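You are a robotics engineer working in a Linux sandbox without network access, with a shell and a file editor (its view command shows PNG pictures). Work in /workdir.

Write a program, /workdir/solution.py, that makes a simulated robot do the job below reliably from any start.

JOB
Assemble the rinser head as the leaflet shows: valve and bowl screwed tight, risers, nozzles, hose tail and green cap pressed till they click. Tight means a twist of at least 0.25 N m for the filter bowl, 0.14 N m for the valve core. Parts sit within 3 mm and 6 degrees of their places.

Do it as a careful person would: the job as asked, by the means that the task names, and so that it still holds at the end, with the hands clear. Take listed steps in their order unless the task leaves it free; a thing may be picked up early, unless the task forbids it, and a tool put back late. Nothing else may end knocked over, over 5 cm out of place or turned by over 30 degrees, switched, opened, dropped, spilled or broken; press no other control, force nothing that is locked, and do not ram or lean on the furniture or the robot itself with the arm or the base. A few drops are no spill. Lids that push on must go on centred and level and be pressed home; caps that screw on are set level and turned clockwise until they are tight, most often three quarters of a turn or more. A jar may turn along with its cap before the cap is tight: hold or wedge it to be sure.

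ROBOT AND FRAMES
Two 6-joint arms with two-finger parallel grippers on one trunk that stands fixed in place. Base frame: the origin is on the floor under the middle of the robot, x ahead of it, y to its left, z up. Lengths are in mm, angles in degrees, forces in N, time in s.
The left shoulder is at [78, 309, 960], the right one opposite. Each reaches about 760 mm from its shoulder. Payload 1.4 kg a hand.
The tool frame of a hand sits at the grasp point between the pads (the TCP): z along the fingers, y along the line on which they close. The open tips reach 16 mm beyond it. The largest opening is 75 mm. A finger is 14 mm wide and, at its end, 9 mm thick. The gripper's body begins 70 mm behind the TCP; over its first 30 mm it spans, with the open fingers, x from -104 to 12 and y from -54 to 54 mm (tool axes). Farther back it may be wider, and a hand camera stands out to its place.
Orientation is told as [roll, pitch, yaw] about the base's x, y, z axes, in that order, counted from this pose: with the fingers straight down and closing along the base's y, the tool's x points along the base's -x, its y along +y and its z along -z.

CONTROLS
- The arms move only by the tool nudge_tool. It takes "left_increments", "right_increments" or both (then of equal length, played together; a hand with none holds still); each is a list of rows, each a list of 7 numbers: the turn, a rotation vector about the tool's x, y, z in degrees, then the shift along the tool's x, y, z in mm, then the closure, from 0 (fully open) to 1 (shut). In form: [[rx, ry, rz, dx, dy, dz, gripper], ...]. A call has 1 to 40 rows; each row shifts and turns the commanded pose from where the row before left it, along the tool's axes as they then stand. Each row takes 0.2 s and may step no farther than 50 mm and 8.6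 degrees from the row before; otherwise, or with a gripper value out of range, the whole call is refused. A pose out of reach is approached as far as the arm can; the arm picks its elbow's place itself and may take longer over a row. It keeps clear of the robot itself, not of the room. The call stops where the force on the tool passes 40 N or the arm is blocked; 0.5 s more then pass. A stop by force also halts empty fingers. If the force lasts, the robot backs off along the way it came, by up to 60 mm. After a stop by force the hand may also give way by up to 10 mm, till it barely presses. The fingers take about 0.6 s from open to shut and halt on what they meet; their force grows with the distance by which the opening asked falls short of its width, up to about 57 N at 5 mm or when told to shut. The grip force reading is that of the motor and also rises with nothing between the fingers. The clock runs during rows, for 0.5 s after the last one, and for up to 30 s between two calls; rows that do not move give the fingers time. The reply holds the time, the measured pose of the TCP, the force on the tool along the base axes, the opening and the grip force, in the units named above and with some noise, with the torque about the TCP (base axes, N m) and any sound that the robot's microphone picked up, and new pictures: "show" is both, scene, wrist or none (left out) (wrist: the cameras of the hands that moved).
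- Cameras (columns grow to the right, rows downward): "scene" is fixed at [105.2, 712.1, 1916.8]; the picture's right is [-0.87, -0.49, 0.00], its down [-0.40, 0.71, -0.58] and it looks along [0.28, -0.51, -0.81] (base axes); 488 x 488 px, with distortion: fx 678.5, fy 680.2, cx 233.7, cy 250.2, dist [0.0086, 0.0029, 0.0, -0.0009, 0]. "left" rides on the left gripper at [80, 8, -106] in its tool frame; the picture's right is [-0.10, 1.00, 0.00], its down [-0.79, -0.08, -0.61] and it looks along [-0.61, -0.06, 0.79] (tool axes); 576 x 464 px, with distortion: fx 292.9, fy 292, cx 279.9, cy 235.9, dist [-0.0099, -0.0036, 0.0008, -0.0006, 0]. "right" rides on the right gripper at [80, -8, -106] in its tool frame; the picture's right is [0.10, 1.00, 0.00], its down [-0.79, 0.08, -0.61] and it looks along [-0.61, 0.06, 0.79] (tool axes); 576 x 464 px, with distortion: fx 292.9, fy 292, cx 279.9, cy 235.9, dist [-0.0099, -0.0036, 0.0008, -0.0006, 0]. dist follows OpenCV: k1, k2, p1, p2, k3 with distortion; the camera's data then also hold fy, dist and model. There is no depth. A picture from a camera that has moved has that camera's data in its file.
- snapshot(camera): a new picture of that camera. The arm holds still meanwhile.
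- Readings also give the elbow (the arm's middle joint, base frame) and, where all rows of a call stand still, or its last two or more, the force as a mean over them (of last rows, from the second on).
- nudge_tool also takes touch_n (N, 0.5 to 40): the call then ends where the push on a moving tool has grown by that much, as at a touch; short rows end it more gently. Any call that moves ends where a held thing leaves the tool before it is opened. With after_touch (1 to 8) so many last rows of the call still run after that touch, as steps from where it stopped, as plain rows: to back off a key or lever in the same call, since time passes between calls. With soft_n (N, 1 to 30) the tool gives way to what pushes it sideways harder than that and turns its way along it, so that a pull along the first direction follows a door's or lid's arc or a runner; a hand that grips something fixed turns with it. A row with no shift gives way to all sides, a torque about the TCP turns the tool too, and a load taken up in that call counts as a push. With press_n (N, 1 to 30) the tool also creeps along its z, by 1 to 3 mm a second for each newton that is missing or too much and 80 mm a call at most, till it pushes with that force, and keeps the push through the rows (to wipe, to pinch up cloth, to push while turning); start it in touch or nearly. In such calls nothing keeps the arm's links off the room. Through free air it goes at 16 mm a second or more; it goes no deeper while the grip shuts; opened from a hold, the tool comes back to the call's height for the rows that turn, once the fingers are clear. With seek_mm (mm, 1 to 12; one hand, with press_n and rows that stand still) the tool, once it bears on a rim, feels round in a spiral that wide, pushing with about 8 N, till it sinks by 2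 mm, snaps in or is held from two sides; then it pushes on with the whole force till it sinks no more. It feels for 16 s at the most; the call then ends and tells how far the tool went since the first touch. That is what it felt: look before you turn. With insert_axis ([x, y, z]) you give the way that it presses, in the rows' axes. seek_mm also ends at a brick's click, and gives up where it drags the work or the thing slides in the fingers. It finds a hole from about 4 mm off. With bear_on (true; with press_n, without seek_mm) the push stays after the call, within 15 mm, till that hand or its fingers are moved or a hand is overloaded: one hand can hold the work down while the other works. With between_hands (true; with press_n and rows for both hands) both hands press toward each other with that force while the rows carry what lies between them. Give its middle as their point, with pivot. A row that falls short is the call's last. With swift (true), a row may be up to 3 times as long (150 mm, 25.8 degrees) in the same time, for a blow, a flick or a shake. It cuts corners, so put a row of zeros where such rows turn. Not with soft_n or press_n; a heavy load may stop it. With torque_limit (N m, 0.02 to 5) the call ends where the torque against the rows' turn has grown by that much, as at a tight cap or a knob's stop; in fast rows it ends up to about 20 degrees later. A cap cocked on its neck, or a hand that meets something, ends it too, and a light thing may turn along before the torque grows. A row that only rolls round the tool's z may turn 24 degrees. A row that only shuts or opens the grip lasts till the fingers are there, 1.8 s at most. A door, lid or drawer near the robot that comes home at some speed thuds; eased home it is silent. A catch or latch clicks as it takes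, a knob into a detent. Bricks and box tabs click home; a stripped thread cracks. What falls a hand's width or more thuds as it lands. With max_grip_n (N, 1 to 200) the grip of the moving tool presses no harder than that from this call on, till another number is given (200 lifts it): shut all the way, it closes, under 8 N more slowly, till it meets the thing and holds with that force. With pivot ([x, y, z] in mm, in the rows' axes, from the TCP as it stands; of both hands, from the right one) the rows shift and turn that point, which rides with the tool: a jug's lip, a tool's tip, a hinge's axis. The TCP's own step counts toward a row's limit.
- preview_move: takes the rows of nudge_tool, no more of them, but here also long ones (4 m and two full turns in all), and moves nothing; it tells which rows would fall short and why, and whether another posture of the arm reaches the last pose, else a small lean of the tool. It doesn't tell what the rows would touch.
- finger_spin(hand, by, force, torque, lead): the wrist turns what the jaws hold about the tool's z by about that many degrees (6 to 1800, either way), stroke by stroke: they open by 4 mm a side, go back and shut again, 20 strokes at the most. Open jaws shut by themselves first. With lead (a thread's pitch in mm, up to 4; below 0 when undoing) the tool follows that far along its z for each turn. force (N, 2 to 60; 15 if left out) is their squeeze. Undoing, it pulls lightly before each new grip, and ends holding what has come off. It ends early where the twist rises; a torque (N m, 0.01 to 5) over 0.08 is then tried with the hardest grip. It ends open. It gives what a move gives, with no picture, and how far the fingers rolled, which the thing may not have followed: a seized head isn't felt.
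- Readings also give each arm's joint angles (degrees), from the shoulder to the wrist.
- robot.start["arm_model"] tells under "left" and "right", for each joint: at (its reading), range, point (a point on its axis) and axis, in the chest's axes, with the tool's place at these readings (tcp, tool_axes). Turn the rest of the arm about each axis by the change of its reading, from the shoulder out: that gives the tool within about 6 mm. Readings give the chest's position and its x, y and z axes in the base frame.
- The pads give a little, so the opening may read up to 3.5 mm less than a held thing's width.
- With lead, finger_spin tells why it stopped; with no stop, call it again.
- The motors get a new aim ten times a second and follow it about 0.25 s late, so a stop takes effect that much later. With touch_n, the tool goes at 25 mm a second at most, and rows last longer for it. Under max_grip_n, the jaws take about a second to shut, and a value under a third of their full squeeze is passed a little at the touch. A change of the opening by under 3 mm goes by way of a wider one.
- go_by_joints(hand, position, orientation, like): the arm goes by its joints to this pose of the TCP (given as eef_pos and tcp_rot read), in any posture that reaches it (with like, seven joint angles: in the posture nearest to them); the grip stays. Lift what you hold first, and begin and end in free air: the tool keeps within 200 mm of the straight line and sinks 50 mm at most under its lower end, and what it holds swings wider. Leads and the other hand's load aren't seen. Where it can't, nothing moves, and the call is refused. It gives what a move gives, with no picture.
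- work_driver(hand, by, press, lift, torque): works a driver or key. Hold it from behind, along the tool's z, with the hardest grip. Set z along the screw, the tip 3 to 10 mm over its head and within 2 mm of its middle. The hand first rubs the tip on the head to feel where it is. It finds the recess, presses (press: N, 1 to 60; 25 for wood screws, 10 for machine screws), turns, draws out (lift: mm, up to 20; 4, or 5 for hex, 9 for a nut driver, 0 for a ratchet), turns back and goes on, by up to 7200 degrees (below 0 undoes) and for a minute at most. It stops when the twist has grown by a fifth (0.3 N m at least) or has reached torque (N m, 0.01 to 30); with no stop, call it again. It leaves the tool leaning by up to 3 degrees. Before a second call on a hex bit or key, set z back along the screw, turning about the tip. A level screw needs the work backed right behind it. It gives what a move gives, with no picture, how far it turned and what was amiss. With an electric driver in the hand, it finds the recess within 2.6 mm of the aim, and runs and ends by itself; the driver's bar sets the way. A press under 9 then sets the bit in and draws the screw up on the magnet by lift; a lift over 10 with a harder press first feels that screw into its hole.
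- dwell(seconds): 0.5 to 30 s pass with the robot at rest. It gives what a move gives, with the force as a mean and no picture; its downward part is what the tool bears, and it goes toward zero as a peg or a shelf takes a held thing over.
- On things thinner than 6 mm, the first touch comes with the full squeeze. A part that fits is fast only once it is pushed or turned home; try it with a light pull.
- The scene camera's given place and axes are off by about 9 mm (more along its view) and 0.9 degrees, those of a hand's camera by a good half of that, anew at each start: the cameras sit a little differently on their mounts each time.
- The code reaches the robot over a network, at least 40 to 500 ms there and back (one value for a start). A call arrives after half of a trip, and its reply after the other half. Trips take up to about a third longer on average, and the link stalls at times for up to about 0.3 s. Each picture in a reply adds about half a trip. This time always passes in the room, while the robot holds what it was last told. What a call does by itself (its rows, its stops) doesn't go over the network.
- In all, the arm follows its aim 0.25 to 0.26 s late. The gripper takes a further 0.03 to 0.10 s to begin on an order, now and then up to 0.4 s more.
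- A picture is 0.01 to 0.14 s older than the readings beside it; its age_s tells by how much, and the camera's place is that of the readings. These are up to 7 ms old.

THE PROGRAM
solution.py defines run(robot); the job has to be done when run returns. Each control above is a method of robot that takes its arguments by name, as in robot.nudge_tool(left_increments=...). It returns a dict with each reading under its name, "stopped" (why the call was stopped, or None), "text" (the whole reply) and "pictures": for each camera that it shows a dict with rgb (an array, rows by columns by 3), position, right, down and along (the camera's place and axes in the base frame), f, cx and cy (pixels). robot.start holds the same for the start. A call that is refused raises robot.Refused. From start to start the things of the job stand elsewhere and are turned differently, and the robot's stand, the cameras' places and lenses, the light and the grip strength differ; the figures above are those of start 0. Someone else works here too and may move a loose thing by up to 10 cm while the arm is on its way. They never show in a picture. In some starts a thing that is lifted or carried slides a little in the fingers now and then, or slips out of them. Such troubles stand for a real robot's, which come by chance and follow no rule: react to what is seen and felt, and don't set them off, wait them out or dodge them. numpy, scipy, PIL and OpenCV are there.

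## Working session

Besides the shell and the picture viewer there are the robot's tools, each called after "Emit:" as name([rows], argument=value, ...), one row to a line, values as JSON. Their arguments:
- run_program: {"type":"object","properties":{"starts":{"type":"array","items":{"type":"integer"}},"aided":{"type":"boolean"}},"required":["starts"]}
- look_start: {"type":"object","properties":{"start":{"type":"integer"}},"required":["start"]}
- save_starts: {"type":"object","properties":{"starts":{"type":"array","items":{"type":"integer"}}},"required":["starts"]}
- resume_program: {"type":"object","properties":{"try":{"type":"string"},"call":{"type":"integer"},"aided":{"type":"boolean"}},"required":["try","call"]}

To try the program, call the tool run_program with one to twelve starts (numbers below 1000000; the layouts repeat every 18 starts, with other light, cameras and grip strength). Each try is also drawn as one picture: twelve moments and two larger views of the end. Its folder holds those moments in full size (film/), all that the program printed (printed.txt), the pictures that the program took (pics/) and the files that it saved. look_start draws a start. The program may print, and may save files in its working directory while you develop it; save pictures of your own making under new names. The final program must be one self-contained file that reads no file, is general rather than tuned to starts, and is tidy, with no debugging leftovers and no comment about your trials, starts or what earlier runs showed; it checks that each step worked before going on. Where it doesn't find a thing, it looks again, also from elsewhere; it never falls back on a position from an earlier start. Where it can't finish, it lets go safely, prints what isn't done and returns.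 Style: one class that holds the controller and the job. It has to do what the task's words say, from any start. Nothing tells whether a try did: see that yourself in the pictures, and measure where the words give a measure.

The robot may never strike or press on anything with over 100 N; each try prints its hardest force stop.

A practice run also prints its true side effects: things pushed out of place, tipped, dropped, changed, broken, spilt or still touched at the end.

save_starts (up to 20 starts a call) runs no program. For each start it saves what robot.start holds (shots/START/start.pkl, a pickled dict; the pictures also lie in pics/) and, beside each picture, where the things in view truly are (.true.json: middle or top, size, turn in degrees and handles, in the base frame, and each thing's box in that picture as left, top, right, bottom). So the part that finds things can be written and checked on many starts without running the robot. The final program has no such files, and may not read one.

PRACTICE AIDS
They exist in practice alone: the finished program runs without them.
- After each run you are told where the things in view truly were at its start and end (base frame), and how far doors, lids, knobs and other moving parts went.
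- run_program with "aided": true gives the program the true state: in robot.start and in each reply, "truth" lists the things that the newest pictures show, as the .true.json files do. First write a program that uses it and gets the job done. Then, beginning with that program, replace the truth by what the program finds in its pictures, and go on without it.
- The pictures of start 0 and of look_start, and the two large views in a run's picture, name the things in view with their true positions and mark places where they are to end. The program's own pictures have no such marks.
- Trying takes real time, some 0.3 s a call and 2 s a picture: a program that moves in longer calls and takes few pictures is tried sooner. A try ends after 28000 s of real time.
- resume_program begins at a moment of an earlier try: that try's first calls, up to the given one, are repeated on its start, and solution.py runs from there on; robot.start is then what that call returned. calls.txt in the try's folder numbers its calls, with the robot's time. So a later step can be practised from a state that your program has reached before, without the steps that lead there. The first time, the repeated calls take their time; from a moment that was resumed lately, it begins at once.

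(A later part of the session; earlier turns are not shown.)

```bash
cd /workdir; cat src/f_motion.py src/g_plan.py
```

```text
    # ------------------------------------------------------------ moving

    def motors_for(self, hand, poses):
        """The motors' angles that truly put the tool at these poses."""
        q = inverse(hand, frame(-self.error[hand][6:9]) @ inv(self.fix[hand]) @ poses) - self.error[hand][:6]
        return 2 * q - bent(q, 0)

    def pose_at(self, hand, q):
        return self.fix[hand] @ true_forward(hand, bent(q, 0), self.error[hand])

    def play(self, hand, aims, **options):
        """Sends the arm's aim through these poses; returns why it stopped, if it did."""
        rows, last = [], self.aim[hand]
        for aim in aims:
            step = untwist(inv(last) @ aim)
            count = int(max(norm(step[:3]) / 48, norm(step[3:]) / 8.4)) + 1
            for between in [last @ twist(step * k / count) for k in range(1, count + 1)]:
                row = untwist(inv(last) @ between)
                rows.append(([*map(float, np.roll(row, 3)), 1 - self.gap[hand] / FULL_GAP], between))
                last = between
        while rows:
            chunk, rows = rows[:40], rows[40:]
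            self.reading = self.robot.nudge_tool(**{hand + "_increments": [row for row, _ in chunk]}, **options)
            self.aim[hand] = chunk[-1][1]
            sounds = sounds_in(self.reading["text"])
            self.clicks += sounds.count("snap") - sounds.count("pop")
            if self.reading["stopped"]:
                self.aim[hand] = self.tool_reading(hand)
                self.posture[hand] = self.anchor[hand] = self.joints(hand)
            self.check_hold(hand)
            if self.reading["stopped"]:
                return self.reading["stopped"]
        return None

    def check_hold(self, hand):
        part = self.held[hand]
        if part and self.reading[hand + "_finger_gap"] < 0.4 * part.width:
            self.held[hand] = None
            if part.seat is None:
                part.pose, part.lost = self.rested(part.kind, self.tool(hand) @ part.in_hand), True
            raise Setback(f"the {part.kind} slipped out of the fingers")

    def follow(self, hand, path, loads=0.0, **options):
        """Moves the joints along a path of angles, each one aimed ahead by what friction and loads hold it back."""
        aims = []
        for q, load in zip(np.add(path, self.bias[hand]), loads * np.ones(np.shape(path))):
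            moves = np.abs(q - self.anchor[hand]) > 0.1
            self.sense[hand] = np.where(moves, np.sign(q - self.anchor[hand]), self.sense[hand])
            self.anchor[hand] = np.where(moves, q, self.anchor[hand])
            aims.append(q + load + self.sense[hand] * (JOINT_LAG + BACKLASH))
        self.posture[hand] = path[-1]
        return self.drive(hand, aims + aims[-1:], **options)

    def drive(self, hand, aims, **options):
        """Sends the arm's aim through these joint angles, which are kept clear of the joints' ends."""
        return self.play(hand, [forward(hand, q) for q in np.clip(aims, JOINT_LOW + 1, JOINT_HIGH - 1)], **options)

    def restate_aim(self, hand):
        """Tells the robot the arm's aim outright: stops and rows that fall short put the count of rows off."""
        aim = self.aim[hand]
        angles = Rotation.from_matrix(aim[:3, :3] @ FINGERS_DOWN).as_euler("xyz", degrees=True)
        try:
            self.reading = self.robot.go_by_joints(hand=hand, position=aim[:3, 3].tolist(), orientation=angles.tolist(),
                                                   like=list(self.reading[hand + "_joint angles"]))
        except self.robot.Refused:
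            pass

    def steering(self, hand, point, q):
        """Joint angles per mm that shift a point of the tool by elbow and wrist, which stick least."""
        slopes = slopes_of(lambda change: apply(forward(hand, q + change), point), 6)[1] * [0, 0, 1, 1, 1, 0]
        return slopes.T @ inv(slopes @ slopes.T + 0.1 * np.eye(3))

    def steered(self, hand, goal, point, offset):
        """Joint angles that put a point of the tool off its place in a pose, if possible with the shoulder as there."""
        q, target = self.raised(hand, goal, 0), apply(goal, point) + offset
        start = q = np.where(np.abs(q - self.posture[hand]) < [0.4, 0.7, 0, 0, 0, 0], self.posture[hand], q)
        for _ in range(4):
            q = q + self.steering(hand, point, q) @ (target - apply(self.pose_at(hand, q), point))
        if joint_margin(q) > 0.5 and np.abs(q - start).max() < 3 + 0.35 * norm(offset):
            return q
        return self.raised(hand, frame(offset) @ goal, 0)

    def balked(self, hand, what):
        """Notes that the pose which a hand is making for has gone badly, so that plans avoid it; returns the setback."""
        self.spoilt[hand].append(self.goal[hand])
        self.shaken |= any(norm(middle_of(part) - self.goal[hand][:3, 3]) < 130 for part in self.fitted())
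        return Setback(what)

    def bad_record(self, hand, tools):
        """A cost for tool poses that are like those that have gone badly."""
        return sum(7.0 * ((norm(tools[..., :3, 3] - pose[:3, 3], axis=-1) < 20)
                          & ((tools[..., :3, :3] * pose[:3, :3]).sum((-1, -2)) > 2.9)) for pose in self.spoilt[hand])

    def learn(self, hand, point, meant, share=0.8):
        """Makes up from now on for a share of what a point of the tool has missed its place by.

        The shoulder is left where it has stuck, and leant downward into its friction so that it stays there.
        """
        miss = meant - apply(self.tool(hand), point)
        if norm(miss) > 25 or norm(miss) > 10 and norm(self.reading[hand + "_ft_force"]) > 8:
            raise self.balked(hand, f"the {hand} hand met something")
        bias = np.clip(self.bias[hand] + share * self.steering(hand, point, self.posture[hand]) @ miss, -3.5, 3.5)
        bias[:2] = (self.joints(hand) + USUAL_BIAS - self.posture[hand])[:2]
        self.bias[hand], self.sense[hand][:2] = bias, (0, 0.5)
        self.anchor[hand] = np.r_[(self.posture[hand] + bias)[:2], self.anchor[hand][2:]]
        return miss

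    def approach(self, hand, goal, way, heights, point=None):
        """Comes toward a pose along a way through free air, in steps that each make up for the last one's miss."""
        self.goal[hand] = goal
        if point is None:
            point = self.held[hand].in_hand[:3, 3] if self.held[hand] else np.zeros(3)
        for height in heights:
            q = self.steered(hand, goal, point, way * height)
            if self.follow(hand, self.sweep(hand, [self.posture[hand], q], 7)):
                raise self.balked(hand, f"the {hand} hand met something")
            miss = self.learn(hand, point, apply(goal, point) + way * height, 0.7)
        return miss

    def ease(self, hand):
        """Takes the joints to be where they are meant to be, with nothing learnt; returns an aim that leaves them so."""
        self.posture[hand], self.bias[hand] = self.motors_for(hand, self.tool(hand)), USUAL_BIAS
        self.sense[hand], self.anchor[hand] = np.zeros(6), self.posture[hand] + USUAL_BIAS
        return self.anchor[hand]

    def arrive(self, hand, goal, leeway):
        """Takes the tool the last bit to a pose, till it is within the leeway along each of its axes.

        The joints are aimed a little short of what friction takes, and farther only when they stay stuck.
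        """
        miss = self.approach(hand, goal, Z, (leeway[2] / 2,)) - Z * leeway[2] / 2
        shares, stuck = np.zeros(6), np.zeros(6)
        for count in range(14):
            if norm(miss @ goal[:3, :3] / leeway) < 1 + 0.06 * count or shares.max() > 1.7:
                break
            aim, before = self.ease(hand), self.joints(hand)
            steering = self.steering(hand, np.zeros(3), aim)
            if abs(miss[2]) > 0.6 * leeway[2]:
                step = steering @ np.clip(miss, -5, 5)
            else:
                step = np.r_[0, 0, 0, np.linalg.pinv(inv(steering[2:5])[:2, 1:]) @ miss[:2], 0]
            step *= np.abs(step) > 0.12
            shares = np.where(step * stuck > 0, shares + 0.35, 0)
            self.drive(hand, [aim + 0.85 * step + np.sign(step) * JOINT_LAG * (CREEP_SHARE + shares)] * 2)
            stuck = step * (np.abs(self.joints(hand) - before) < np.clip(0.4 * np.abs(step), 0.05, 0.25))
            miss = (goal - self.tool(hand))[:3, 3]
        self.ease(hand)
        if np.max(np.abs(miss @ goal[:3, :3]) - leeway) > 2.5:
            raise self.balked(hand, f"the {hand} hand's fingers met something")

    def lower(self, hand, point, most):
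        """Lowers a point of the tool in small steps, till it rests on something or has been sent that far."""
        levels, clicks = [apply(self.tool(hand), point)[2]], self.clicks
        for _ in range(int(most / 2)):
            stop = self.follow(hand, [self.posture[hand] - 2 * self.steering(hand, point, self.posture[hand])[:, 2]])
            levels.append(apply(self.tool(hand), point)[2])
            if stop or self.clicks != clicks or len(levels) > 2 and levels[-3] - levels[-1] < 1.8:
                break

    def load(self, hand, point, force, q):
        """How far to aim the joints ahead of their angles to push with a force at a point of the tool."""
        return force @ slopes_of(lambda change: apply(forward(hand, q + change), point), 6)[1] / STIFFNESS

    def push(self, hand, point, forces, rows=3, slant=np.zeros(3)):
        """Takes the downward push at a point of the tool from one force to another, slanted by so much."""
        aim = self.ease(hand)
        loads = np.outer(np.linspace(*forces, rows + 1)[1:], self.load(hand, point, slant - Z, aim))
        return self.drive(hand, aim + loads)

    def sweep(self, hand, stations, step):
        """Joint angles through some postures, the tool moving by about so many mm a row."""
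        path = []
        for start, goal in zip(stations, stations[1:]):
            poses = [forward(hand, start + (goal - start) * share) for share in np.linspace(0, 1, 7)]
            ways = [untwist(inv(a) @ b) for a, b in zip(poses, poses[1:])]
            count = int(6 * max(max(norm(way[:3]), 5.5 * norm(way[3:])) for way in ways) / step) + 1
            path += [start + (goal - start) * k / count for k in range(1, count + 1)]

    def travel(self, hand, goal):
        """Takes the tool to a pose elsewhere, with the other arm parked."""
        other = HANDS[1 - HANDS.index(hand)]
        if goal is not PARK[hand] and norm(self.tool(other)[:3, 3] - PARK[other][:3, 3]) > 60:
            self.travel(other, PARK[other])
        self.fix[hand] = np.eye(4)
        self.go(hand, goal)

    def go(self, hand, goal):
        """Takes the tool to a pose by the lowest way that clears everything."""
        self.bias[hand] = USUAL_BIAS
        part, start = self.held[hand], self.tool(hand)
        points, needs = hand_at(max(self.reading[hand + "_finger_gap"], self.gap[hand]) + 10), HAND[:, 3]
        if part:
            points = np.vstack([points, apply(part.in_hand, CORNERS[part.kind][::4])])
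            needs = np.r_[needs, np.zeros(len(points) - len(needs))]
        relief, ways = self.relief([part]), []
        ends = min(12, room_on(relief, np.array([start, goal]), points, needs).min() - 1)
        for level in (0, *range(830, 1011, 30)):
            stations = [self.raised(hand, start, max(level - start[2, 3], 0)), self.raised(hand, goal, max(level - goal[2, 3], 0))]
            path = self.sweep(hand, [self.posture[hand], *stations, self.raised(hand, goal, 0)], 28 if part else 42)
            room = room_on(relief, np.array([self.pose_at(hand, q) for q in self.sweep(hand, stations, 15)]), points, needs)
            ways.append((min(room.min(), 14 if level else ends), path))
            if room.min() >= (14 if level else max(ends, 5)):
                ways = ways[-1:]
                break
        stop = self.follow(hand, max(ways, key=lambda way: way[0])[1])
        if stop:
            raise Setback(f"the {hand} arm was stopped on its way ({stop})")
        self.restate_aim(hand)

    def raised(self, hand, pose, by):
        """Joint angles for a pose raised by so much, and drawn toward the shoulder if it has to be."""
        inward = unit((SHOULDER[hand] - pose[:3, 3]) * [1, 1, 0])
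        for back in (0, 10, 25, 50):
            q = self.motors_for(hand, frame(Z * by + inward * back) @ pose)
            if joint_margin(q) > -3:
                return q
        return np.clip(q, JOINT_LOW, JOINT_HIGH) if np.isfinite(q).all() else self.joints(hand)

    def set_gap(self, hand, gap, **options):
        self.gap[hand] = float(np.clip(gap, 0, FULL_GAP))
        self.play(hand, [self.aim[hand]] * 2, **options)

    def still_view(self, hand):
        """A view from a hand's camera, taken once the arm has come to rest."""
        for _ in range(3):
            before = self.tool_reading(hand)
            self.play(hand, [self.aim[hand]], show="wrist")
            if norm(untwist(inv(before) @ self.tool_reading(hand))) < 1.5:
                break
        return self.raw_view(hand)

    def picture(self, hand):
        return self.develop(self.still_view(hand))

    def survey(self):
        """Looks over the bench with both hands, and learns their calibration from it."""
        views = []
        for hand in HANDS:
            self.travel(hand, PARK[hand])
        for hand in HANDS:
            for x, y, z, azimuth, lean in SURVEY:
                self.travel(hand, tool_pose((x, -y * SIDE[hand], z), -azimuth * SIDE[hand], lean))
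                views.append(self.still_view(hand))
        for hand in HANDS:
            self.know_camera([view for view in views if view.hand == hand])
        self.calibrate([self.develop(view) for view in views])
        return views

    # ------------------------------------------------------------ planning

    def relief(self, but=()):
        """A height map of the bench with its things and the leaflet's stand, widened by each ring."""
        xs = RELIEF_CORNER[0] + RELIEF_CELL * np.arange(380)
        heights = np.tile(np.clip(TABLE + 2 * (xs - self.far_side()), TABLE, 1010), (700, 1)).astype(np.float32)
        solids = []
        for thing in self.things(but):
            for solid in (s for s in SHAPES[thing.kind] if s.half[2] > 0):
                points = apply(thing.pose, hull_of(solid))
                solids.append((points[:, 2].max(), (points[:, :2] - RELIEF_CORNER) / RELIEF_CELL))
        for top, cells in sorted(solids, key=lambda solid: solid[0]):
            cv2.fillConvexPoly(heights, cv2.convexHull(np.round(16 * cells).astype(np.int32)), float(top), shift=4)
        sizes = [2 * int(ring_size / RELIEF_CELL) + 1 for ring_size in RELIEF_RINGS]
        return np.dstack([cv2.dilate(heights, cv2.getStructuringElement(cv2.MORPH_ELLIPSE, (n, n))) for n in sizes])

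    def hold_costs(self, hand, grasps, poses, relief, fitting=False, leeway=0.0):
        """For each grasp and each pose of a part, how awkward that is for the hand, and the tool's pose."""
        tools = poses @ np.array([grasp.pose for grasp in grasps])[:, None]
        q = self.motors_for(hand, tools)
        margin = np.minimum(joint_margin(q), joint_margin(self.motors_for(hand, shift(z=30) @ tools)) + 3)
        lean = np.degrees(np.arccos(np.clip(-tools[..., 2, 2], -1, 1)))
        tip = np.degrees(np.arcsin(np.clip(np.abs(tools[..., 2, 1]), 0, 1)))
        cost = (lean / 32) ** 2 + (tip / 12) ** 2 + (np.maximum(18 - margin, 0) / 9) ** 2 + (q[..., 5] / 120) ** 2
        cost += (np.maximum(tools[..., 2, 0], 0) / 0.4) ** 2 + (np.maximum(40 - q[..., 3], 0) / 14) ** 2 * (1 + fitting)
        cost += (np.maximum(58 - q[..., 2], 0) / 11) ** 2  # a stretched arm comes to rest less surely
        cost += fitting * ((lean / 14) ** 2 + (lean / 19) ** 4 + (tip / 2) ** 2)
        cost[(margin < 2 - leeway) | (lean > 85) | (tip > 35)] = np.inf
        if fitting:
            cost[[not grasp.fits for grasp in grasps]] = np.inf
        cost += self.bad_record(hand, tools)
        widths = np.array([grasp.width for grasp in grasps])
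        for width in np.unique(widths):
            mine = np.isfinite(cost) & (widths == width)[:, None]
            cost[mine] += crowding(relief, tools[mine], width, leeway)
        return cost, tools

    def holds(self, hand, grasps, poses, relief, fitting=False):
        """For each grasp of a part that may have any of these poses, the least cost and the tool's pose for it."""
        cost, tools = self.hold_costs(hand, grasps, poses, relief, fitting)
        best = np.arange(len(cost)), cost.argmin(1)
        return cost[best], tools[best]

    def rack_places(self, kind, stance, relief):
        """Poses in which a part could stand so between the holes of the board's rack, where the hand has more room."""
        if "board" not in self.landmarks or kind in ("bar", "bowl") or abs(stance[2, 2]) < 0.99:
            return []
        stance = turn(X * 180 * (stance[2, 2] < 0))
        places = [self.rested(kind, self.landmarks["board"].pose @ shift(x, -78) @ stance) for x in (-100, -50, 50, 100)]
        return [pose for pose in places if heights_on(relief, apply(pose, BULK[kind]))[:, 2].max() < RACK_TOP + 1]

    def free_places(self, kind, stance, relief, away_from=None):
        """Poses in which a part could be put down so tilted, within both hands' reach where possible."""
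        stance, lying = frame(axes=stance[:3, :3]), stance[2, 2] < 0.9
        grid = np.stack(np.meshgrid(np.arange(350, 600, 8.0), np.arange(-220, 221, 8.0), TABLE), -1).reshape(-1, 3)
        grid[:, 2] = self.floor_under(grid)
        far = np.max([norm((grid - SHOULDER[hand])[:, :2], axis=1) for hand in HANDS], 0)
        if away_from is not None:
            far += 4 * np.maximum(170 - norm((grid - away_from)[:, :2], axis=1), 0)
        places = self.rack_places(kind, stance, relief) if kind == "seal" else []
        for yaw in range(0, 180, 30) if kind == "bar" else range(0, 360, 45) if lying else (0,):
            axes = turn(Z * yaw) @ stance @ shift(z=-HEIGHT[kind] / 2)
            cover = apply(axes, BULK[kind])
            if kind == "bar":
                feet = apply(axes, BULK[kind] * [0.4, 1, 1])
            else:
                feet = np.vstack([cover, cover + 7 * unit(cover * [1, 1, 0])])
            flat = np.abs(heights_on(relief, grid[:, None] + feet)[..., 0] - grid[:, 2:]).max(1) < 1
            above = heights_on(relief, grid[:, None] + cover) - grid[:, 2, None, None]
            crowd = heights_on(relief, grid[:, None] + (RADIUS[kind] + 22) * ring(12))[..., -1] - grid[:, 2:]
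            inland = inland_at(self.inland, grid[:, None] + cover).min(1)
            cost = far + 3 * np.clip(crowd, 0, 40).mean(1) + 3 * np.maximum(110 - inland, 0)
            cost[(grid[:, 2] > TABLE + 15) & (kind != "bar")] = np.inf
            cost[~flat | (above[..., 2].max(1) > 1) | (inland < (25 if kind == "bar" else 60))] = np.inf
            for _ in range(1 if lying else 2 if kind == "bar" else 3):
                if np.isfinite(cost.min()):
                    spot = grid[cost.argmin()]
                    places.append(self.rested(kind, frame(spot) @ axes))
                    cost[norm(grid - spot, axis=1) < 60] = np.inf
        return places

    def seat_poses(self, step, manifold):
        """The poses in which a part may be let go of at its seat; a far bar has to come a little askew."""
        pose = manifold @ frame(step.place + Z * step.slack)
        tips = (0, -2, 2, -4, 4, -6, 6) if step.kind == "bar" else (0,)
        return np.concatenate([spins_of(step.kind, pose @ turn(X * tip)) for tip in tips])

    def stop_at(self, grasps, poses, relief, fitting=False):
        """A place in a chain of moves, with each hand's holds there."""
        return Record(pose=poses[0], fitting=fitting, rest=np.inf, move=None,
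                      holds={hand: self.holds(hand, grasps, poses, relief, fitting) for hand in HANDS})

    def link(self, part, grasps, start, goals):
        """Gives a stop the move to one of the goals that leaves the least cost to the end."""
        own = np.array([grasp.cost for grasp in grasps])
        for goal, hand in itertools.product(goals, HANDS):
            cost = own + start.holds[hand][0] + goal.holds[hand][0] + goal.rest + 6
            best = cost.argmin()
            if goal is not start and cost[best] < start.rest:
                start.rest, start.move = cost[best], Record(
                    part=part, hand=hand, grasp=grasps[best], pick=start.holds[hand][1][best], cost=cost[best],
                    place=goal.holds[hand][1][best] @ inv(grasps[best].pose), final=goal.fitting)

    def move_toward(self, part, step, without=()):
        """The first move of the best chain of moves that takes a part to its seat by way of free places, or None."""
        relief, grasps = self.relief([part, *without]), GRASPS[part.kind]
        tips = range(-28, 29, 7) if part.kind == "bar" else (0,)  # the fingers roll a bar square to them as they shut
        rolled = [part.pose @ shift(z=15) @ turn(X * tip) @ shift(z=-15) for tip in tips]
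        source = self.stop_at(grasps, np.concatenate([spins_of(part.kind, pose) for pose in rolled]), relief)
        if np.isinf([source.holds[hand][0] for hand in HANDS]).all():
            return None
        stops = [self.stop_at(grasps, self.seat_poses(step, self.landmarks["manifold"].pose), relief, True)]
        stops[0].rest = 0
        stages = [(self.free_places, np.eye(4), 13), (self.rack_places, np.eye(4), 24),
                  (self.free_places, turn(Y * 90), 34), *[(self.rack_places, part.pose, 45)] * int(part.pose[2, 2] < 0)]
        self.link(part, grasps, source, stops)
        for places, stance, enough in stages[:1] if part.kind in ("bar", "seal") else stages:
            if source.rest > enough:
                stops += [self.stop_at(grasps, spins_of(part.kind, pose), relief)
                          for pose in places(part.kind, stance, relief)]
                for start in [*stops[1:] * 3, source]:
                    self.link(part, grasps, start, stops)
        return source.move

    def move_aside(self, part, away_from):
        """The best move that takes a part, just as it lies, to a free place far enough from a point, or None."""
        relief, grasps = self.relief([part]), any_pinches(part)
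        stops = [self.stop_at(grasps, turns_of(part.kind, pose), relief)
                 for pose in self.free_places(part.kind, part.pose, relief, away_from)]
        for stop in stops:
            stop.rest = 0
        source = self.stop_at(grasps, part.pose[None], relief)
        self.link(part, grasps, source, stops)
        return source.move

    def next_move(self, step):
        """What to move next for a step of the leaflet: one of its parts, or else what is in the way of one."""
        mine = [part for part in self.loose() if part.kind == step.kind]
        mine.sort(key=lambda part: norm(middle_of(part)[:2] - SHOULDER["right"][:2]) + 300 * (part.pose[2, 2] < 0.9))
        for part in mine:
            move = self.move_toward(part, step)
            if move:
                return move
        for part in mine:
            near = sorted(self.loose(), key=lambda other: norm(middle_of(other) - middle_of(part)))[1:5]
            for group in [*([other] for other in near), near[:2], near]:
                if self.move_toward(part, step, group):
                    moves = (self.move_aside(other, middle_of(part)) for other in group)
                    move = next(filter(None, moves), None)
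                    if move:
                        return move
            move = self.move_aside(part, middle_of(part))
            if move:
                return move
        for part in mine:
            part.lost = True
        raise Missing(f"no grasp reaches the {step.kind}")
```

```bash
cd /workdir; cat src/c_grasps.py; cat dev/exp.py dev/exp_now.py dev/harness.py dev/boot.py
```

```text
# ---------------------------------------------------------------- the hand's shape, and the ways to hold a part

FULL_GAP = 75.0
LEAST_SPARE = 4.0  # between an open finger and the part
PARK = {hand: tool_pose((270, -470 * SIDE[hand], 1000), 0) for hand in HANDS}


def box_points(low, high, step):
    """Points over the faces of a box."""
    spans = [np.linspace(a, b, int(np.ceil((b - a) / step)) + 1) for a, b in zip(low, high)]
    points = np.stack(np.meshgrid(*spans), -1).reshape(-1, 3)
    return points[((points == low) | (points == high)).any(1)]


def hand_points():
    """Points on the shut hand in the tool's frame: x, y, z, the room that each needs, and its finger's side."""
    rows = []
    for z in (16, 10, 4, -2, -8, -14, -20, -26, -32, -38, -44, -50):
        back = np.interp(-z, [-16, 0, 15, 30, 38, 50], [-6, -18, -37, -64, -79, -99])
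        thick = np.interp(-z, [-16, 14, 38, 48], [6, 10, 19, 25])
        outer = np.linspace(back, 7, int((7 - back) / 15) + 2 if z % 12 == 4 else 2)
        spots = [(7, 0), (back, 0), *((x, thick) for x in outer), *[(back, thick / 2)] * (z < -25)]
        rows += [(x, side * y, z, np.interp(-z, [-16, 0, 30], [0, 1, 3]), side) for x, y in spots for side in (1, -1)]
    body = np.vstack([box_points((-104, -56, -100), (12, 56, -70), 20), box_points((66, -18, -124), (88, 18, -92), 18),
                      box_points((12, -12, -150), (70, 12, -110), 30), box_points((-90, -46, -215), (2, 46, -125), 46)])
    body = body[(body[:, 2] > -75) | (body[:, 2] < -95) | (body[:, 0] > 60)]
    return np.vstack([rows, np.c_[body, np.tile([5, 0], (len(body), 1))]])


HAND = hand_points()


def hand_at(gap):
    return HAND[:, :3] + HAND[:, 4:] * Y * gap / 2


# Where a part is pinched: height on its axis, width there, and how much less good than the best place that is.
PINCHES = {"riser": ((46, 16, 0), (32, 16, 1)), "nozzle": ((13.5, 18, 0),), "cartridge": ((45, 30, 0), (30, 30, 1)),
           "bowl": ((46, 48, 0), (32, 48, 1)), "core": ((23, 25, 0),), "cap": ((14, 34, 0),),
           "tail": ((21, 20, 0),), "seal": ((2, 48, 0),)}
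GRASP_LEEWAY = {"nozzle": (1.6, 2.2, 1.8), "seal": (2.2, 1.6, 1.5), "cap": (2.2, 2.5, 2), "core": (2, 2.5, 2.2),
                "tail": (1.8, 2.5, 2.2)}  # by how much the tool may miss these small pinches, along its axes
BITE = {"seal": 1.2}  # how much deeper the fingers aim where the thin ring would flip out from their very tips
SQUEEZE = {"seal": 20}  # N


def grasps_of(kind):
    """The ways to hold a part: the tool's pose in the part's frame, the width, a cost, and if it can be fitted so."""
    grasps, body = [], HAND[HAND[:, 2] < -60, :3]

    def add(pose, width, cost, fits, depths):
        for depth in depths:
            tool = pose @ shift(z=-depth)
            if distance_to(SHAPES[kind], apply(tool, body)).min() > 8:
                grasps.append(Record(pose=tool, width=width, fits=fits, cost=cost + 0.08 * depth + 3 * (depth > 13)))

    if kind == "bar":
        for along, lean in itertools.product(range(-75, 76, 25), range(-30, 51, 10)):
            add(tool_pose((along, 0, 15), 0, lean), 26, abs(along) / 30 + (lean / 35) ** 2, along == 0, (3, 8, 12))
        return grasps
    depths = {"seal": (11, 14), "nozzle": (4, 8, 11, 12.5)}.get(kind, (3, 7, 11))
    for (height, width, cost), lean in itertools.product(PINCHES[kind], np.arange(-180, 180, 7.5)):
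        steep = min(abs(lean), 180 - abs(lean)) if kind == "seal" else 0
        add(tool_pose((0, 0, height), 0, lean), width, cost + (steep / 20) ** 2, True, depths)
    if kind not in ("seal", "cap"):
        add(shift(z=HEIGHT[kind] / 2) @ turn(X * 90), HEIGHT[kind], 3, False, (3, 7, 11))
    return grasps


GRASPS = {kind: grasps_of(kind) for kind in PARTS}


def any_pinches(part):
    """Ways to take a part from above just as it lies, good only for moving it."""
    grasps, middle = [], middle_of(part)
    for azimuth, lean, depth in itertools.product(range(0, 360, 15), range(-30, 46, 15), (7, 11)):
        tool = inv(part.pose) @ tool_pose(middle, azimuth, lean)
        across = apply(inv(tool), CORNERS[part.kind])[:, 1]
        if np.ptp(across) < FULL_GAP - 10:
            grasps.append(Record(pose=tool @ shift(0, (across.min() + across.max()) / 2, -depth), width=np.ptp(across),
                                 fits=False, cost=np.ptp(across) / 5 + 0.08 * depth))
    return grasps


def centred(in_hand, grasp):
    """A part's pose in the tool's frame, once the shutting fingers have centred it and turned it square to them."""
    miss = untwist(in_hand @ grasp.pose)
    return twist(miss * [1, 0, 1, 0, 1, 0]) @ inv(grasp.pose)


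def spins_of(kind, pose):
    """The part's pose, turned about its own axis in every way that looks the same."""
    if kind == "bar":
        return np.array([pose, pose @ turn(Z * 180)])
    level = np.degrees(np.arctan2(pose[2, 1], pose[2, 0])) if abs(pose[2, 2]) < 0.99 else -heading(pose[:, 0])
    return np.array([pose @ turn(Z * (level + spin)) for spin in range(0, 360, 10)])


def turns_of(kind, pose):
    """The part's pose, turned about the vertical as far as it keeps to the same patch of floor."""
    middle = apply(pose, Z * HEIGHT[kind] / 2)
    yaws = range(0, 360, 15 if kind != "bar" and abs(pose[2, 2]) > 0.9 else 180)
    return np.array([frame(middle) @ turn(Z * yaw) @ frame(-middle) @ pose for yaw in yaws])


def seat(kind, at, foot, mouth, manner, slack=0.0, twist_needed=0.0, turn=0.0):
    """Where a part goes on the manifold: the heights over the deck of its foot there, and of what it enters.

    The fingers may let go of it by the slack short of that. A push beyond the risers would lever the bar off them, so
    it is braced: slanted toward the bar's middle.
    """
    brace = -0.2 * np.sign(at[0]) * (kind == "nozzle" and abs(at[0]) > abs(RISER_PORTS[0][0]))
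    return Record(kind=kind, place=np.array([*at, DECK + foot]), mouth=DECK + mouth, manner=manner, slack=slack,
                  brace=brace, twist_needed=twist_needed, turn=turn)


LEAFLET = (*(seat("riser", port, -12.6, 1.8, "click") for port in RISER_PORTS),
           seat("bar", (0, 46), 35.4, 47.4, "rest"),
           *(seat("nozzle", (x, 46), 53.6, 61.4, "click") for x in sorted(BAR_HOLES, key=abs, reverse=True)),
           seat("seal", NECK, 0, 11, "rest", 5),
           seat("cartridge", NECK, -0.6, 14.4, "rest"),
           seat("bowl", NECK, 7.4, 11, "screw", twist_needed=0.25, turn=1090),
           seat("core", VALVE_BOSS, -4.6, 6.3, "screw", twist_needed=0.14, turn=1250),
           seat("cap", VALVE_BOSS, 21.9, 31.4, "click"),
           seat("tail", HOSE_PORT, -11.6, 1.8, "click"))
THREAD_DEPTH = 4.0  # about how far the screwed parts sink over their turn
STROKE_STEP, SCREW_PUSH = 4, 14
PATIENCE = 24  # moves and setbacks that one step may take
STIFF_FITS = ("nozzle", "cap")  # these have to be pushed from their mouths on
POKE_GAP = {"riser": 8.0, "tail": 4.0}  # the fingertips press on a tube's wall, not into its bore


def likely_misses(ahead, count=12):
    """Offsets at which to try a seat in turn, each the likeliest one left; sight errs most in the way ahead."""
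    span = np.arange(-7, 7.1, 0.5)
    spots = np.stack(np.meshgrid(span, span, 0.0), -1).reshape(-1, 3)
    along = spots @ unit(ahead * [1, 1, 0])
    belief = (1 + along ** 2 / 9 + (norm(spots, axis=1) ** 2 - along ** 2) / 5) ** -3
    catches = 0.9 / (1 + (norm(spots[:, None] - spots, axis=-1) / 1.4) ** 5)
    for _ in range(count):
        best = (catches @ belief).argmax()
        belief *= 1 - catches[best]
        yield spots[best]


# Where the left hand's camera looks from at first (x, y, z, azimuth, lean); the right one mirrors it.
SURVEY = ((330, 430, 1000, 0, 0), (500, 440, 990, 10, 22), (440, 430, 960, -80, -10), (430, 230, 960, -75, -5),
          (500, 170, 990, -20, 25), (340, 150, 1000, -15, 0), (430, 150, 960, 65, 0))

RELIEF_CORNER, RELIEF_CELL, RELIEF_RINGS = np.array([100.0, -700.0]), 2.0, (0, 4, 8, 16)


def heights_on(relief, points):
    """Heights under points, each the greatest within one of the rings; far below where nothing is known."""
    return sample(relief, (points[..., :2] - RELIEF_CORNER) / RELIEF_CELL, cv2.INTER_NEAREST)


def room_on(relief, poses, points, needs):
    """For each pose, by how much points that ride with it clear the relief, beyond what they need."""
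    placed = points.astype(np.float32) @ np.swapaxes(poses[:, :3, :3], 1, 2).astype(np.float32) + poses[:, None, :3, 3]
    over = placed[..., 2:] - heights_on(relief, placed)
    return (np.maximum(over, np.float32([-99, 1.5, 5, 10])).min(-1) - needs).min(-1)


def crowding(relief, tools, width, leeway):
    """For each pose of the tool round a part so wide, the cost of what stands near the hand; endless where it hits."""
    cost, tips = np.zeros(len(tools)), HAND[:, 2] > 5
    for spare, which, wanted, scale, least in ((LEAST_SPARE, tips, 4, 2.5, -0.5), (0, tips, 0, 9, -0.5),
                                               (LEAST_SPARE, ~tips, 9, 4, -0.5), (9, HAND[:, 4] * ~tips != 0, 6, 5, -99)):
        free = np.isfinite(cost)
        if free.any():
            room = room_on(relief, tools[free], hand_at(min(width + 2 * spare, FULL_GAP))[which], HAND[which, 3])
            cost[free] += np.where(room < least - leeway, np.inf, (np.clip(wanted - room, 0, 12) / scale) ** 2)
    return cost


def sounds_in(text):
    return [sound.strip() for line in re.findall(r"heard: (.*)", text) for sound in line.split(",")]


class Setback(Exception):
    """A step went otherwise than meant; the job looks again and tries anew."""


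class Missing(Setback):
    """A thing, or a way to take it, was sought in every way and not found."""


START=int(os.getcwd().split('start')[-1].split('_')[0])
MAXSB=10; TLIMIT=2300
class Abort(Exception): pass
def tru(J,kind,near):
    T=[t for t in J.robot.last.get('truth') or [] if KIND.get(t['name'])==kind]
    if not T: return None
    return min(T,key=lambda t:norm(near-np.array(t['centre'])))
def say(J,part,label,*more):
    t=tru(J,part.kind,middle_of(part)); M=tru(J,'manifold',np.zeros(3))
    if t is None: return log('  ##',label,part.kind,middle_of(part).round(1),*more)
    c=np.array(t['centre'])
    rel=(apply(inv(upright(M)),c)-Z*(DECK+HEIGHT[part.kind]/2)).round(1) if M and norm(c-M['centre'])<170 else ''
    log('  ##',label,part.kind,'err',(middle_of(part)-c).round(1),'tilt %.1f/%d'%(angle_between(part.pose[:3,2],Z),t['tilt']),'yaw',t['yaw'],rel,*more)
class Dev(RinserAssembly):
    def play(s,hand,aims,**o):
        a=s.aim[hand]
        try: return super().play(hand,aims,**o)
        finally:
            fn=sys._getframe(1); chain=[]
            while fn and len(chain)<5: chain.append(fn.f_code.co_name); fn=fn.f_back
            with open('calls.pkl','ab') as f: pickle.dump(dict(n=s.robot.n,hand=hand,aims=np.array([a,*aims]),q=s.joints(hand),tool=s.tool_reading(hand),F=s.reading[hand+'_ft_force'],T=s.reading[hand+'_wrist_torque'],chain=chain,t=s.reading['time_s'],held=s.held[hand] and s.held[hand].kind,stop=s.reading['stopped'],post=np.array(s.posture[hand]),bias=np.array(s.bias[hand]),sense=np.array(s.sense[hand]),true=s.tool(hand)),f)
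    def learn(s,hand,point,meant,share=.8):
        try: return super().learn(hand,point,meant,share)
        except Setback: log('  MISS',meant-apply(s.tool(hand),point),'q',s.joints(hand),'post',s.posture[hand],'F',s.reading[hand+'_ft_force']); raise
    def picture(s,hand):
        s._v=super().picture(hand); return s._v
    def take_bearings(s,view,kinds=LANDMARKS):
        a=s.tool(view.hand)[:3,3]; ok=super().take_bearings(view,kinds); log('  bearings',ok,(s.tool(view.hand)[:3,3]-a).round(1))
        if not ok and len(kinds)==1: save_view(s,view,[('manifold',s.landmarks['manifold'].pose)],'nobear')
        return ok
    def track(s,part,view):
        a=middle_of(part); c=super().track(part,view); say(s,part,'track',(middle_of(part)-a).round(1),'same' if c is not None else 'LOST' if part.lost else 'OTHER')
        save_view(s,view,[(part.kind,part.pose)],'look '+part.kind); return c
    def see_in_hand(s,view):
        p=s.held[view.hand]; b=p.in_hand; f=super().see_in_hand(view); d=untwist(p.in_hand@inv(b))
        p.kind=='nozzle' and s.robot.verbose and log('tipz',(inv(p.in_hand)@[0,0,14.5,1])[:3].round(1)); say(s,p,'held','d',d[[0,1,2,4]].round(1),'q %.2f s %.2f'%(f.quality,f.score)); save_view(s,view,[(p.kind,p.pose)],'held '+p.kind); return f
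    def see_seat(s,view,step):
        P=super().see_seat(view,step); M=s.landmarks['manifold'].pose
        if P is not M: log('  seat',(apply(inv(M)@P,step.place)-step.place).round(1))
        return P
    def see_fitted(s,part,view):
        r=super().see_fitted(part,view); say(s,part,'FITTED','rise',r and round(r,1),'clicks',s.clicks); save_view(s,view,[(part.kind,part.pose)],'fitted '+part.kind); return r
    def notice_gaps(s,view):
        super().notice_gaps(view)
        for p in s.parts:
            if p.lost: say(s,p,'GAP')
    def next_move(s,step):
        m=super().next_move(step); d=lambda T:f"{np.degrees(np.arccos(-T[2,2]*.999999))*np.sign(T[2,0]):.0f}"
        log('MOVE',m.part.kind,m.hand,'final' if m.final else 'to %s'%m.place[:3,3].round(),d(m.pick),'>',d(m.place@m.grasp.pose),'cost %.0f'%m.cost,'t',s.reading['time_s']); return m
    def foot(s,hand,point=None,line=None):
        if point is None: point,line=s.held[hand].in_hand[:3,3],s._m
        return str((apply(s.tool(hand),point)-line).round(1)).replace('  ',' ').replace('[ ','[').replace(' ]',']')
    def dip(s,hand,goal,heights):
        super().dip(hand,goal,heights); s._d.append(s.foot(hand))
    def lower(s,hand,point,most):
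        n=s.robot.n; a=apply(s.tool(hand),point); super().lower(hand,point,most); s._low=f'low {2*(s.robot.n-n)}:{s.foot(hand,point,a)}'
        if hasattr(s,'_d'): s._d.append(s._low)
    def try_seat(s,hand,step,goal,enough):
        s._d=[]; s._m=apply(goal,s.held[hand].in_hand[:3,3]); r=None
        try: r=super().try_seat(hand,step,goal,enough); return r
        finally: log('  TRY',step.kind,r,'n',sum(d[0]=='[' for d in s._d)-1,*s._d[-3 if 'press' not in s._d[-1] else -4:],'clicks',s.clicks); del s._d
    def press(s,hand,point,line,brace,most,clicks):
        n=s.robot.n; super().press(hand,point,line,brace,most,clicks); t=f'press {3+2.5*(s.robot.n-n-1)} {s.foot(hand,point,line)}'
        s._d.append(t) if hasattr(s,'_d') else log('  ',s._low,t,'clicks',s.clicks,'/',clicks)
    def arrive(s,hand,goal,near):
        n=s.robot.n; r=super().arrive(hand,goal,near); log('  arrive',s.robot.n-n,s.foot(hand,np.zeros(3),goal[:3,3])); return r
    def poke(s,part,most):
        log('POKE',part.kind,part.seat[0],most); super().poke(part,most)
    def stroke_for(s,part):
        r=super().stroke_for(part); log('STROKE',r[0],len(r[2])*STROKE_STEP,'lean',angle_between(-r[2][0][:3,2],Z).round(),r[1].pose[:3,3]); return r
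    def stroke(s,hand,tools,strains):
        n=s.robot.n; off=(s.tool(hand)-tools[0])[:3,3].round(1); r=super().stroke(hand,tools,strains); log('  stroke',s.held[hand].turned,'off',off,'calls',s.robot.n-n,np.round(strains,2),r); return r
    def go_on(s):
        if s.reading['time_s']>TLIMIT: raise Abort()
        n=len(s.steps_left())
        if n!=getattr(s,'_left',n) and not any(s.held.values()): s._left=n; mark(s,f'step {12-n}')
        s._left=n
        try: return super().go_on()
        except Setback as e:
            log('SETBACK',e,'|',' '.join(f.name for f in traceback.extract_tb(e.__traceback__)[2:]),'t',s.reading['time_s']); s._sb=getattr(s,'_sb',0)+1
            if s._sb>=MAXSB: raise Abort()
            raise
    def look_over(s): log('LOOKOVER'); super().look_over()
    def inspect(s,part): log('INSPECT',part.kind); return super().inspect(part)
    def lookout(s,hand,part,tool):
        r=super().lookout(hand,part,tool); a=norm(untwist(inv(r)@tool)[3:])
        if a>1 or r[2,3]-tool[2,3]>70: log('  lookout',round(a),round(r[2,3]-tool[2,3]))
        return r
    def look_for(s,kind,near=None):
        log('LOOKFOR',kind,near); r=super().look_for(kind,near); r and say(s,s.parts[-1],'found'); return r
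    def __getstate__(s): return {}
def begin(robot):
    J=Dev(robot); robot.verbose=0
    if restore(J) is None:
        views=J.survey()
        for kind,count in PARTS.items(): J.parts+=J.search(kind,views,count)
        log('FOUND',len(J.parts),[(p.kind,round(angle_between(p.pose[:3,2],Z))) for p in J.parts if p.pose[2,2]<.999])
        for s in J.sightings: slim(s.view,{})
        J.sightings=[]; mark(J,'survey',views=views); del views
    else:
        for p in J.fitted(): p.step=next(t for t in LEAFLET if t.kind==p.kind and norm(t.place-p.step.place)<1e-6)
    return J
def mark(J,name,**extra):
    J.play('right',[J.aim['right']]); J.__dict__.pop('_v',0); checkpoint(J,name,**extra)
exec(open('/workdir/dev/exp_now.py').read())
def experiment(robot):
    J=begin(robot)
    try: J.assemble()
    except Setback as e: log('GAVE UP',e)
    except Abort: log('ABORT t',J.reading['time_s']); return
    J.finish(); log('END clicks',J.clicks,'left',len(J.steps_left()),'t',J.reading['time_s'])
exec(open('/workdir/dev/boot.py').read())
import builtins,traceback,copy
_log=open('log.txt','a')
def log(*a): builtins.print(*a,file=_log,flush=True)
STD=('eef_pos','tcp_rot','ft_force','mean force','wrist_torque','finger_gap','finger_force','joint angles','elbow','joints allow','chest ','time_s','stops so far')
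class Proxy:
    def __init__(s,robot): s.r=robot; s.start=robot.start; s.Refused=robot.Refused; s.n=0; s.J=None; s.truth={}; s.note(robot.start); s.last=robot.start; s.verbose=1
    def note(s,r):
        for t in r.get('truth') or []: pass
        if r.get('truth'): s.seen=r['truth']
    def __getattr__(s,name):
        f=getattr(s.r,name)
        def call(**k):
            r=f(**k); s.n+=1; s.note(r)
            h=k.get('hand') or ('left' if 'left_increments' in k else 'right')
            if name=='preview_move': log(f'[{s.n}] preview',r['text']); return r
            s.last=r; fn=sys._getframe(1); chain=[]
            while fn and len(chain)<4:
                if fn.f_code.co_name not in('play','follow','call','run','<module>'): chain.append(fn.f_code.co_name)
                fn=fn.f_back
            ex=[l for l in r['text'].split('\n') if l.strip() and not any(x in l[:25] for x in STD) and not l.startswith('truth')]
            opts={a:b for a,b in k.items() if not a.endswith('increments') and a not in('hand','show')}
            rows=len(k.get(h+'_increments',[]))
            if s.verbose or (r['stopped'] and 'torque' not in r['stopped']) or any('heard' in e for e in ex): log(f"[{s.n}] {r['time_s']} {'<'.join(chain[:2])} {h[0]}{rows} {opts or ''} F={r[h+'_ft_force']} g={r[h+'_finger_gap']}/{r[h+'_finger_force']}",*([e[:300] for e in ex] or [r['stopped'] or '']))
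            return r
        return call
def keyof(r): return np.r_[r['time_s'],r['left_eef_pos'],r['right_eef_pos']]
def slim(o,seen):
    "drops big arrays from views"
    if isinstance(o,Record) and hasattr(o,'rgb') and id(o) not in seen:
        seen[id(o)]=(o,{k:o.__dict__.pop(k) for k in('colours','bench','clear','edges') if k in o.__dict__})
def checkpoint(J,name,**extra):
    seen={}
    for v in [s.view for s in J.sightings]+list(extra.get('views',[]))+list(getattr(J,'views',[])): slim(v,seen)
    d={k:v for k,v in J.__dict__.items() if k not in('robot','reading')}
    f=f'/workdir/cache/ck/{os.path.basename(os.getcwd())}_{J.robot.n}_{os.getpid()}'
    pickle.dump((d,extra,J.robot.n),open(f+'.pkl','wb')); np.save(f+'.npy',keyof(J.reading))
    for o,kept in seen.values(): o.__dict__.update(kept)
    log(f'CHECKPOINT {name} call {J.robot.n}')
def restore(J):
    if J.reading['time_s']==0: return None
    fs=sorted(glob.glob('/workdir/cache/ck/*.npy'),key=lambda f:(norm(np.load(f)-keyof(J.reading)).round(1),-os.path.getmtime(f)))
    d,extra,n=pickle.load(open(fs[0][:-4]+'.pkl','rb')); log('RESTORED',fs[0],norm(np.load(fs[0])-keyof(J.reading)))
    J.__dict__.update(d); J.robot.n=n
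    for v in getattr(J,'views',[]): e=v.eye; J.develop(v); v.eye=e; v.bench=over_bench(v,J.inland)
    return extra
def truth_pose(t):
    k=KIND[t['name']]
    if t['tilt']<1: return upright(t)
    return frame(t['centre'])@turn(Z*t['yaw'])@turn(Y*t['tilt'])@shift(z=-HEIGHT[k]/2)
_shots=[0]
def save_view(J,v,things=(),label='',z=1.5,box=None):
    _shots[0]+=1; name=f'{J.robot.n:04d}_{label}'.replace(' ','_')
    os.makedirs('my',exist_ok=True)
    cv2.imwrite(f'my/{name}.jpg',overlay(v,things,z,box,1.2,name)[...,::-1])
    d={k:x for k,x in v.__dict__.items() if k not in('colours','bench','clear','rgb','edges')}
    pickle.dump((d,cv2.imencode('.png',v.rgb)[1],list(things),J.mount(v.hand),J.cloth[v.hand],J.robot.last.get('truth')),open(f'my/{name}.pkl','wb'))
exec(open('/workdir/dev/exp.py').read())
def run(robot):
    t0=time.process_time()
    try: experiment(Proxy(robot))
    except Exception: log(traceback.format_exc()); print('EXC')
    import resource; log('cpu',round(time.process_time()-t0),'rss',resource.getrusage(0).ru_maxrss//1024)
import sys,os; sys.path.insert(0,'/workdir/dev')
import pickle,time,glob
def assemble(): return ''.join(open(f).read() for f in sorted(glob.glob('/workdir/src/[a-z]_*.py')))
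_src=assemble(); _fn=f'/tmp/rinser_{os.getpid()}.py'; open(_fn,'w').write(_src); exec(compile(_src,_fn,'exec'))
cv2.setNumThreads(1)
import vw
np.set_printoptions(precision=2,suppress=True,linewidth=200)
KIND={'rinser manifold':'manifold','bowl seal':'seal','filter cartridge':'cartridge','spray bar':'bar','filter bowl':'bowl','hose tail':'tail','valve core':'core','valve cap':'cap','riser pipe':'riser','spray nozzle':'nozzle','rinser parts board':'board'}
def runname(s): return f'00{6 if s<9 else 7}_start{s}'
def load(s):
    P=vw.pics(runname(s)); J=RinserAssembly(Record(start=P[0][3])); V=[]; T={}
    for i,c,p,r in P:
        if 'cmd' in r: J.aim={h:frame(*r['cmd'][h]) for h in HANDS}
        if c!='scene': J.reading=r; v=J.raw_view(c); v.tag=r.get('tag'); V.append(v)
        for t in r.get('truth',[]):
            if t['name'] in KIND and not any(k[0]==KIND[t['name']] and norm(np.subtract(k[1],t['centre']))<8 for k in T): T[KIND[t['name']],tuple(t['centre'])]=t
    return J,V,[dict(t,kind=k[0]) for k,t in T.items()]
def overlay(v,things,z=2,box=None,gain=1,label=None):
    im=cv2.resize(np.clip(v.rgb*float(gain),0,255).astype(np.uint8),None,fx=z,fy=z,interpolation=cv2.INTER_CUBIC)
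    for kind,pose in things:
        pts=outline(SHAPES[kind],(inv(pose)@v.eye)[:3,3])[0]
        for u in pixels_of(v,apply(pose,pts)):
            if np.abs(u).max()<2000: cv2.circle(im,tuple(np.round((u+.5)*z-.5).astype(int)),1 if z>1.5 else 0,(255,0,255),-1)
    if box is not None:
        c,w=box; u=np.round((pixels_of(v,c)+.5)*z).astype(int); im=cv2.getRectSubPix(im,(int(w*z),int(w*z)),(float(u[0]),float(u[1])))
    im=np.ascontiguousarray(im[::-1,::-1])
    if label is not None: cv2.putText(im,str(label),(3,12),0,0.45,(80,255,80),1)
    return im
def pmap(f,items):
    import multiprocessing as mp
    with mp.get_context('fork').Pool(2) as p: return p.map(f,items,1)
def upright(t): return planar(*t['centre'][:2],t['foot_top_z'][0],t['yaw'])
def tcache(s): return pickle.load(open(f'/workdir/cache/t{s}.pkl','rb'))
PAINT=dict(cloth=(60,45,60),wood=(150,120,80),grey=(110,120,130),blue=(40,100,255),brass=(255,120,0),steel=(255,0,255),black=(0,0,0),white=(255,255,255),yellow=(255,255,0),red=(255,0,0),glass=(0,200,200),green=(0,220,0),brown=(70,30,0),navy=(0,0,120))
def painted(v): return np.clip(np.tensordot(v.colours/255,np.array([PAINT[n] for n in COLOUR],float),(0,0))*(.4+.6*v.clear[...,None]),0,255).astype(np.uint8)[::-1,::-1]
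def load_shot(f,colours=False):
    d,png,things,mount,cloth,truth=pickle.load(open(f,'rb')); v=Record(**d); v.rgb=cv2.imdecode(png,1); v.clear=clear_of_gripper(v,mount); v.mount=mount; v.truth=truth
    if colours: v.colours=colour_shares(v.rgb,cloth); v.bench=over_bench(v,None); v.edges=edge_field(v.rgb)
    return v,things
```

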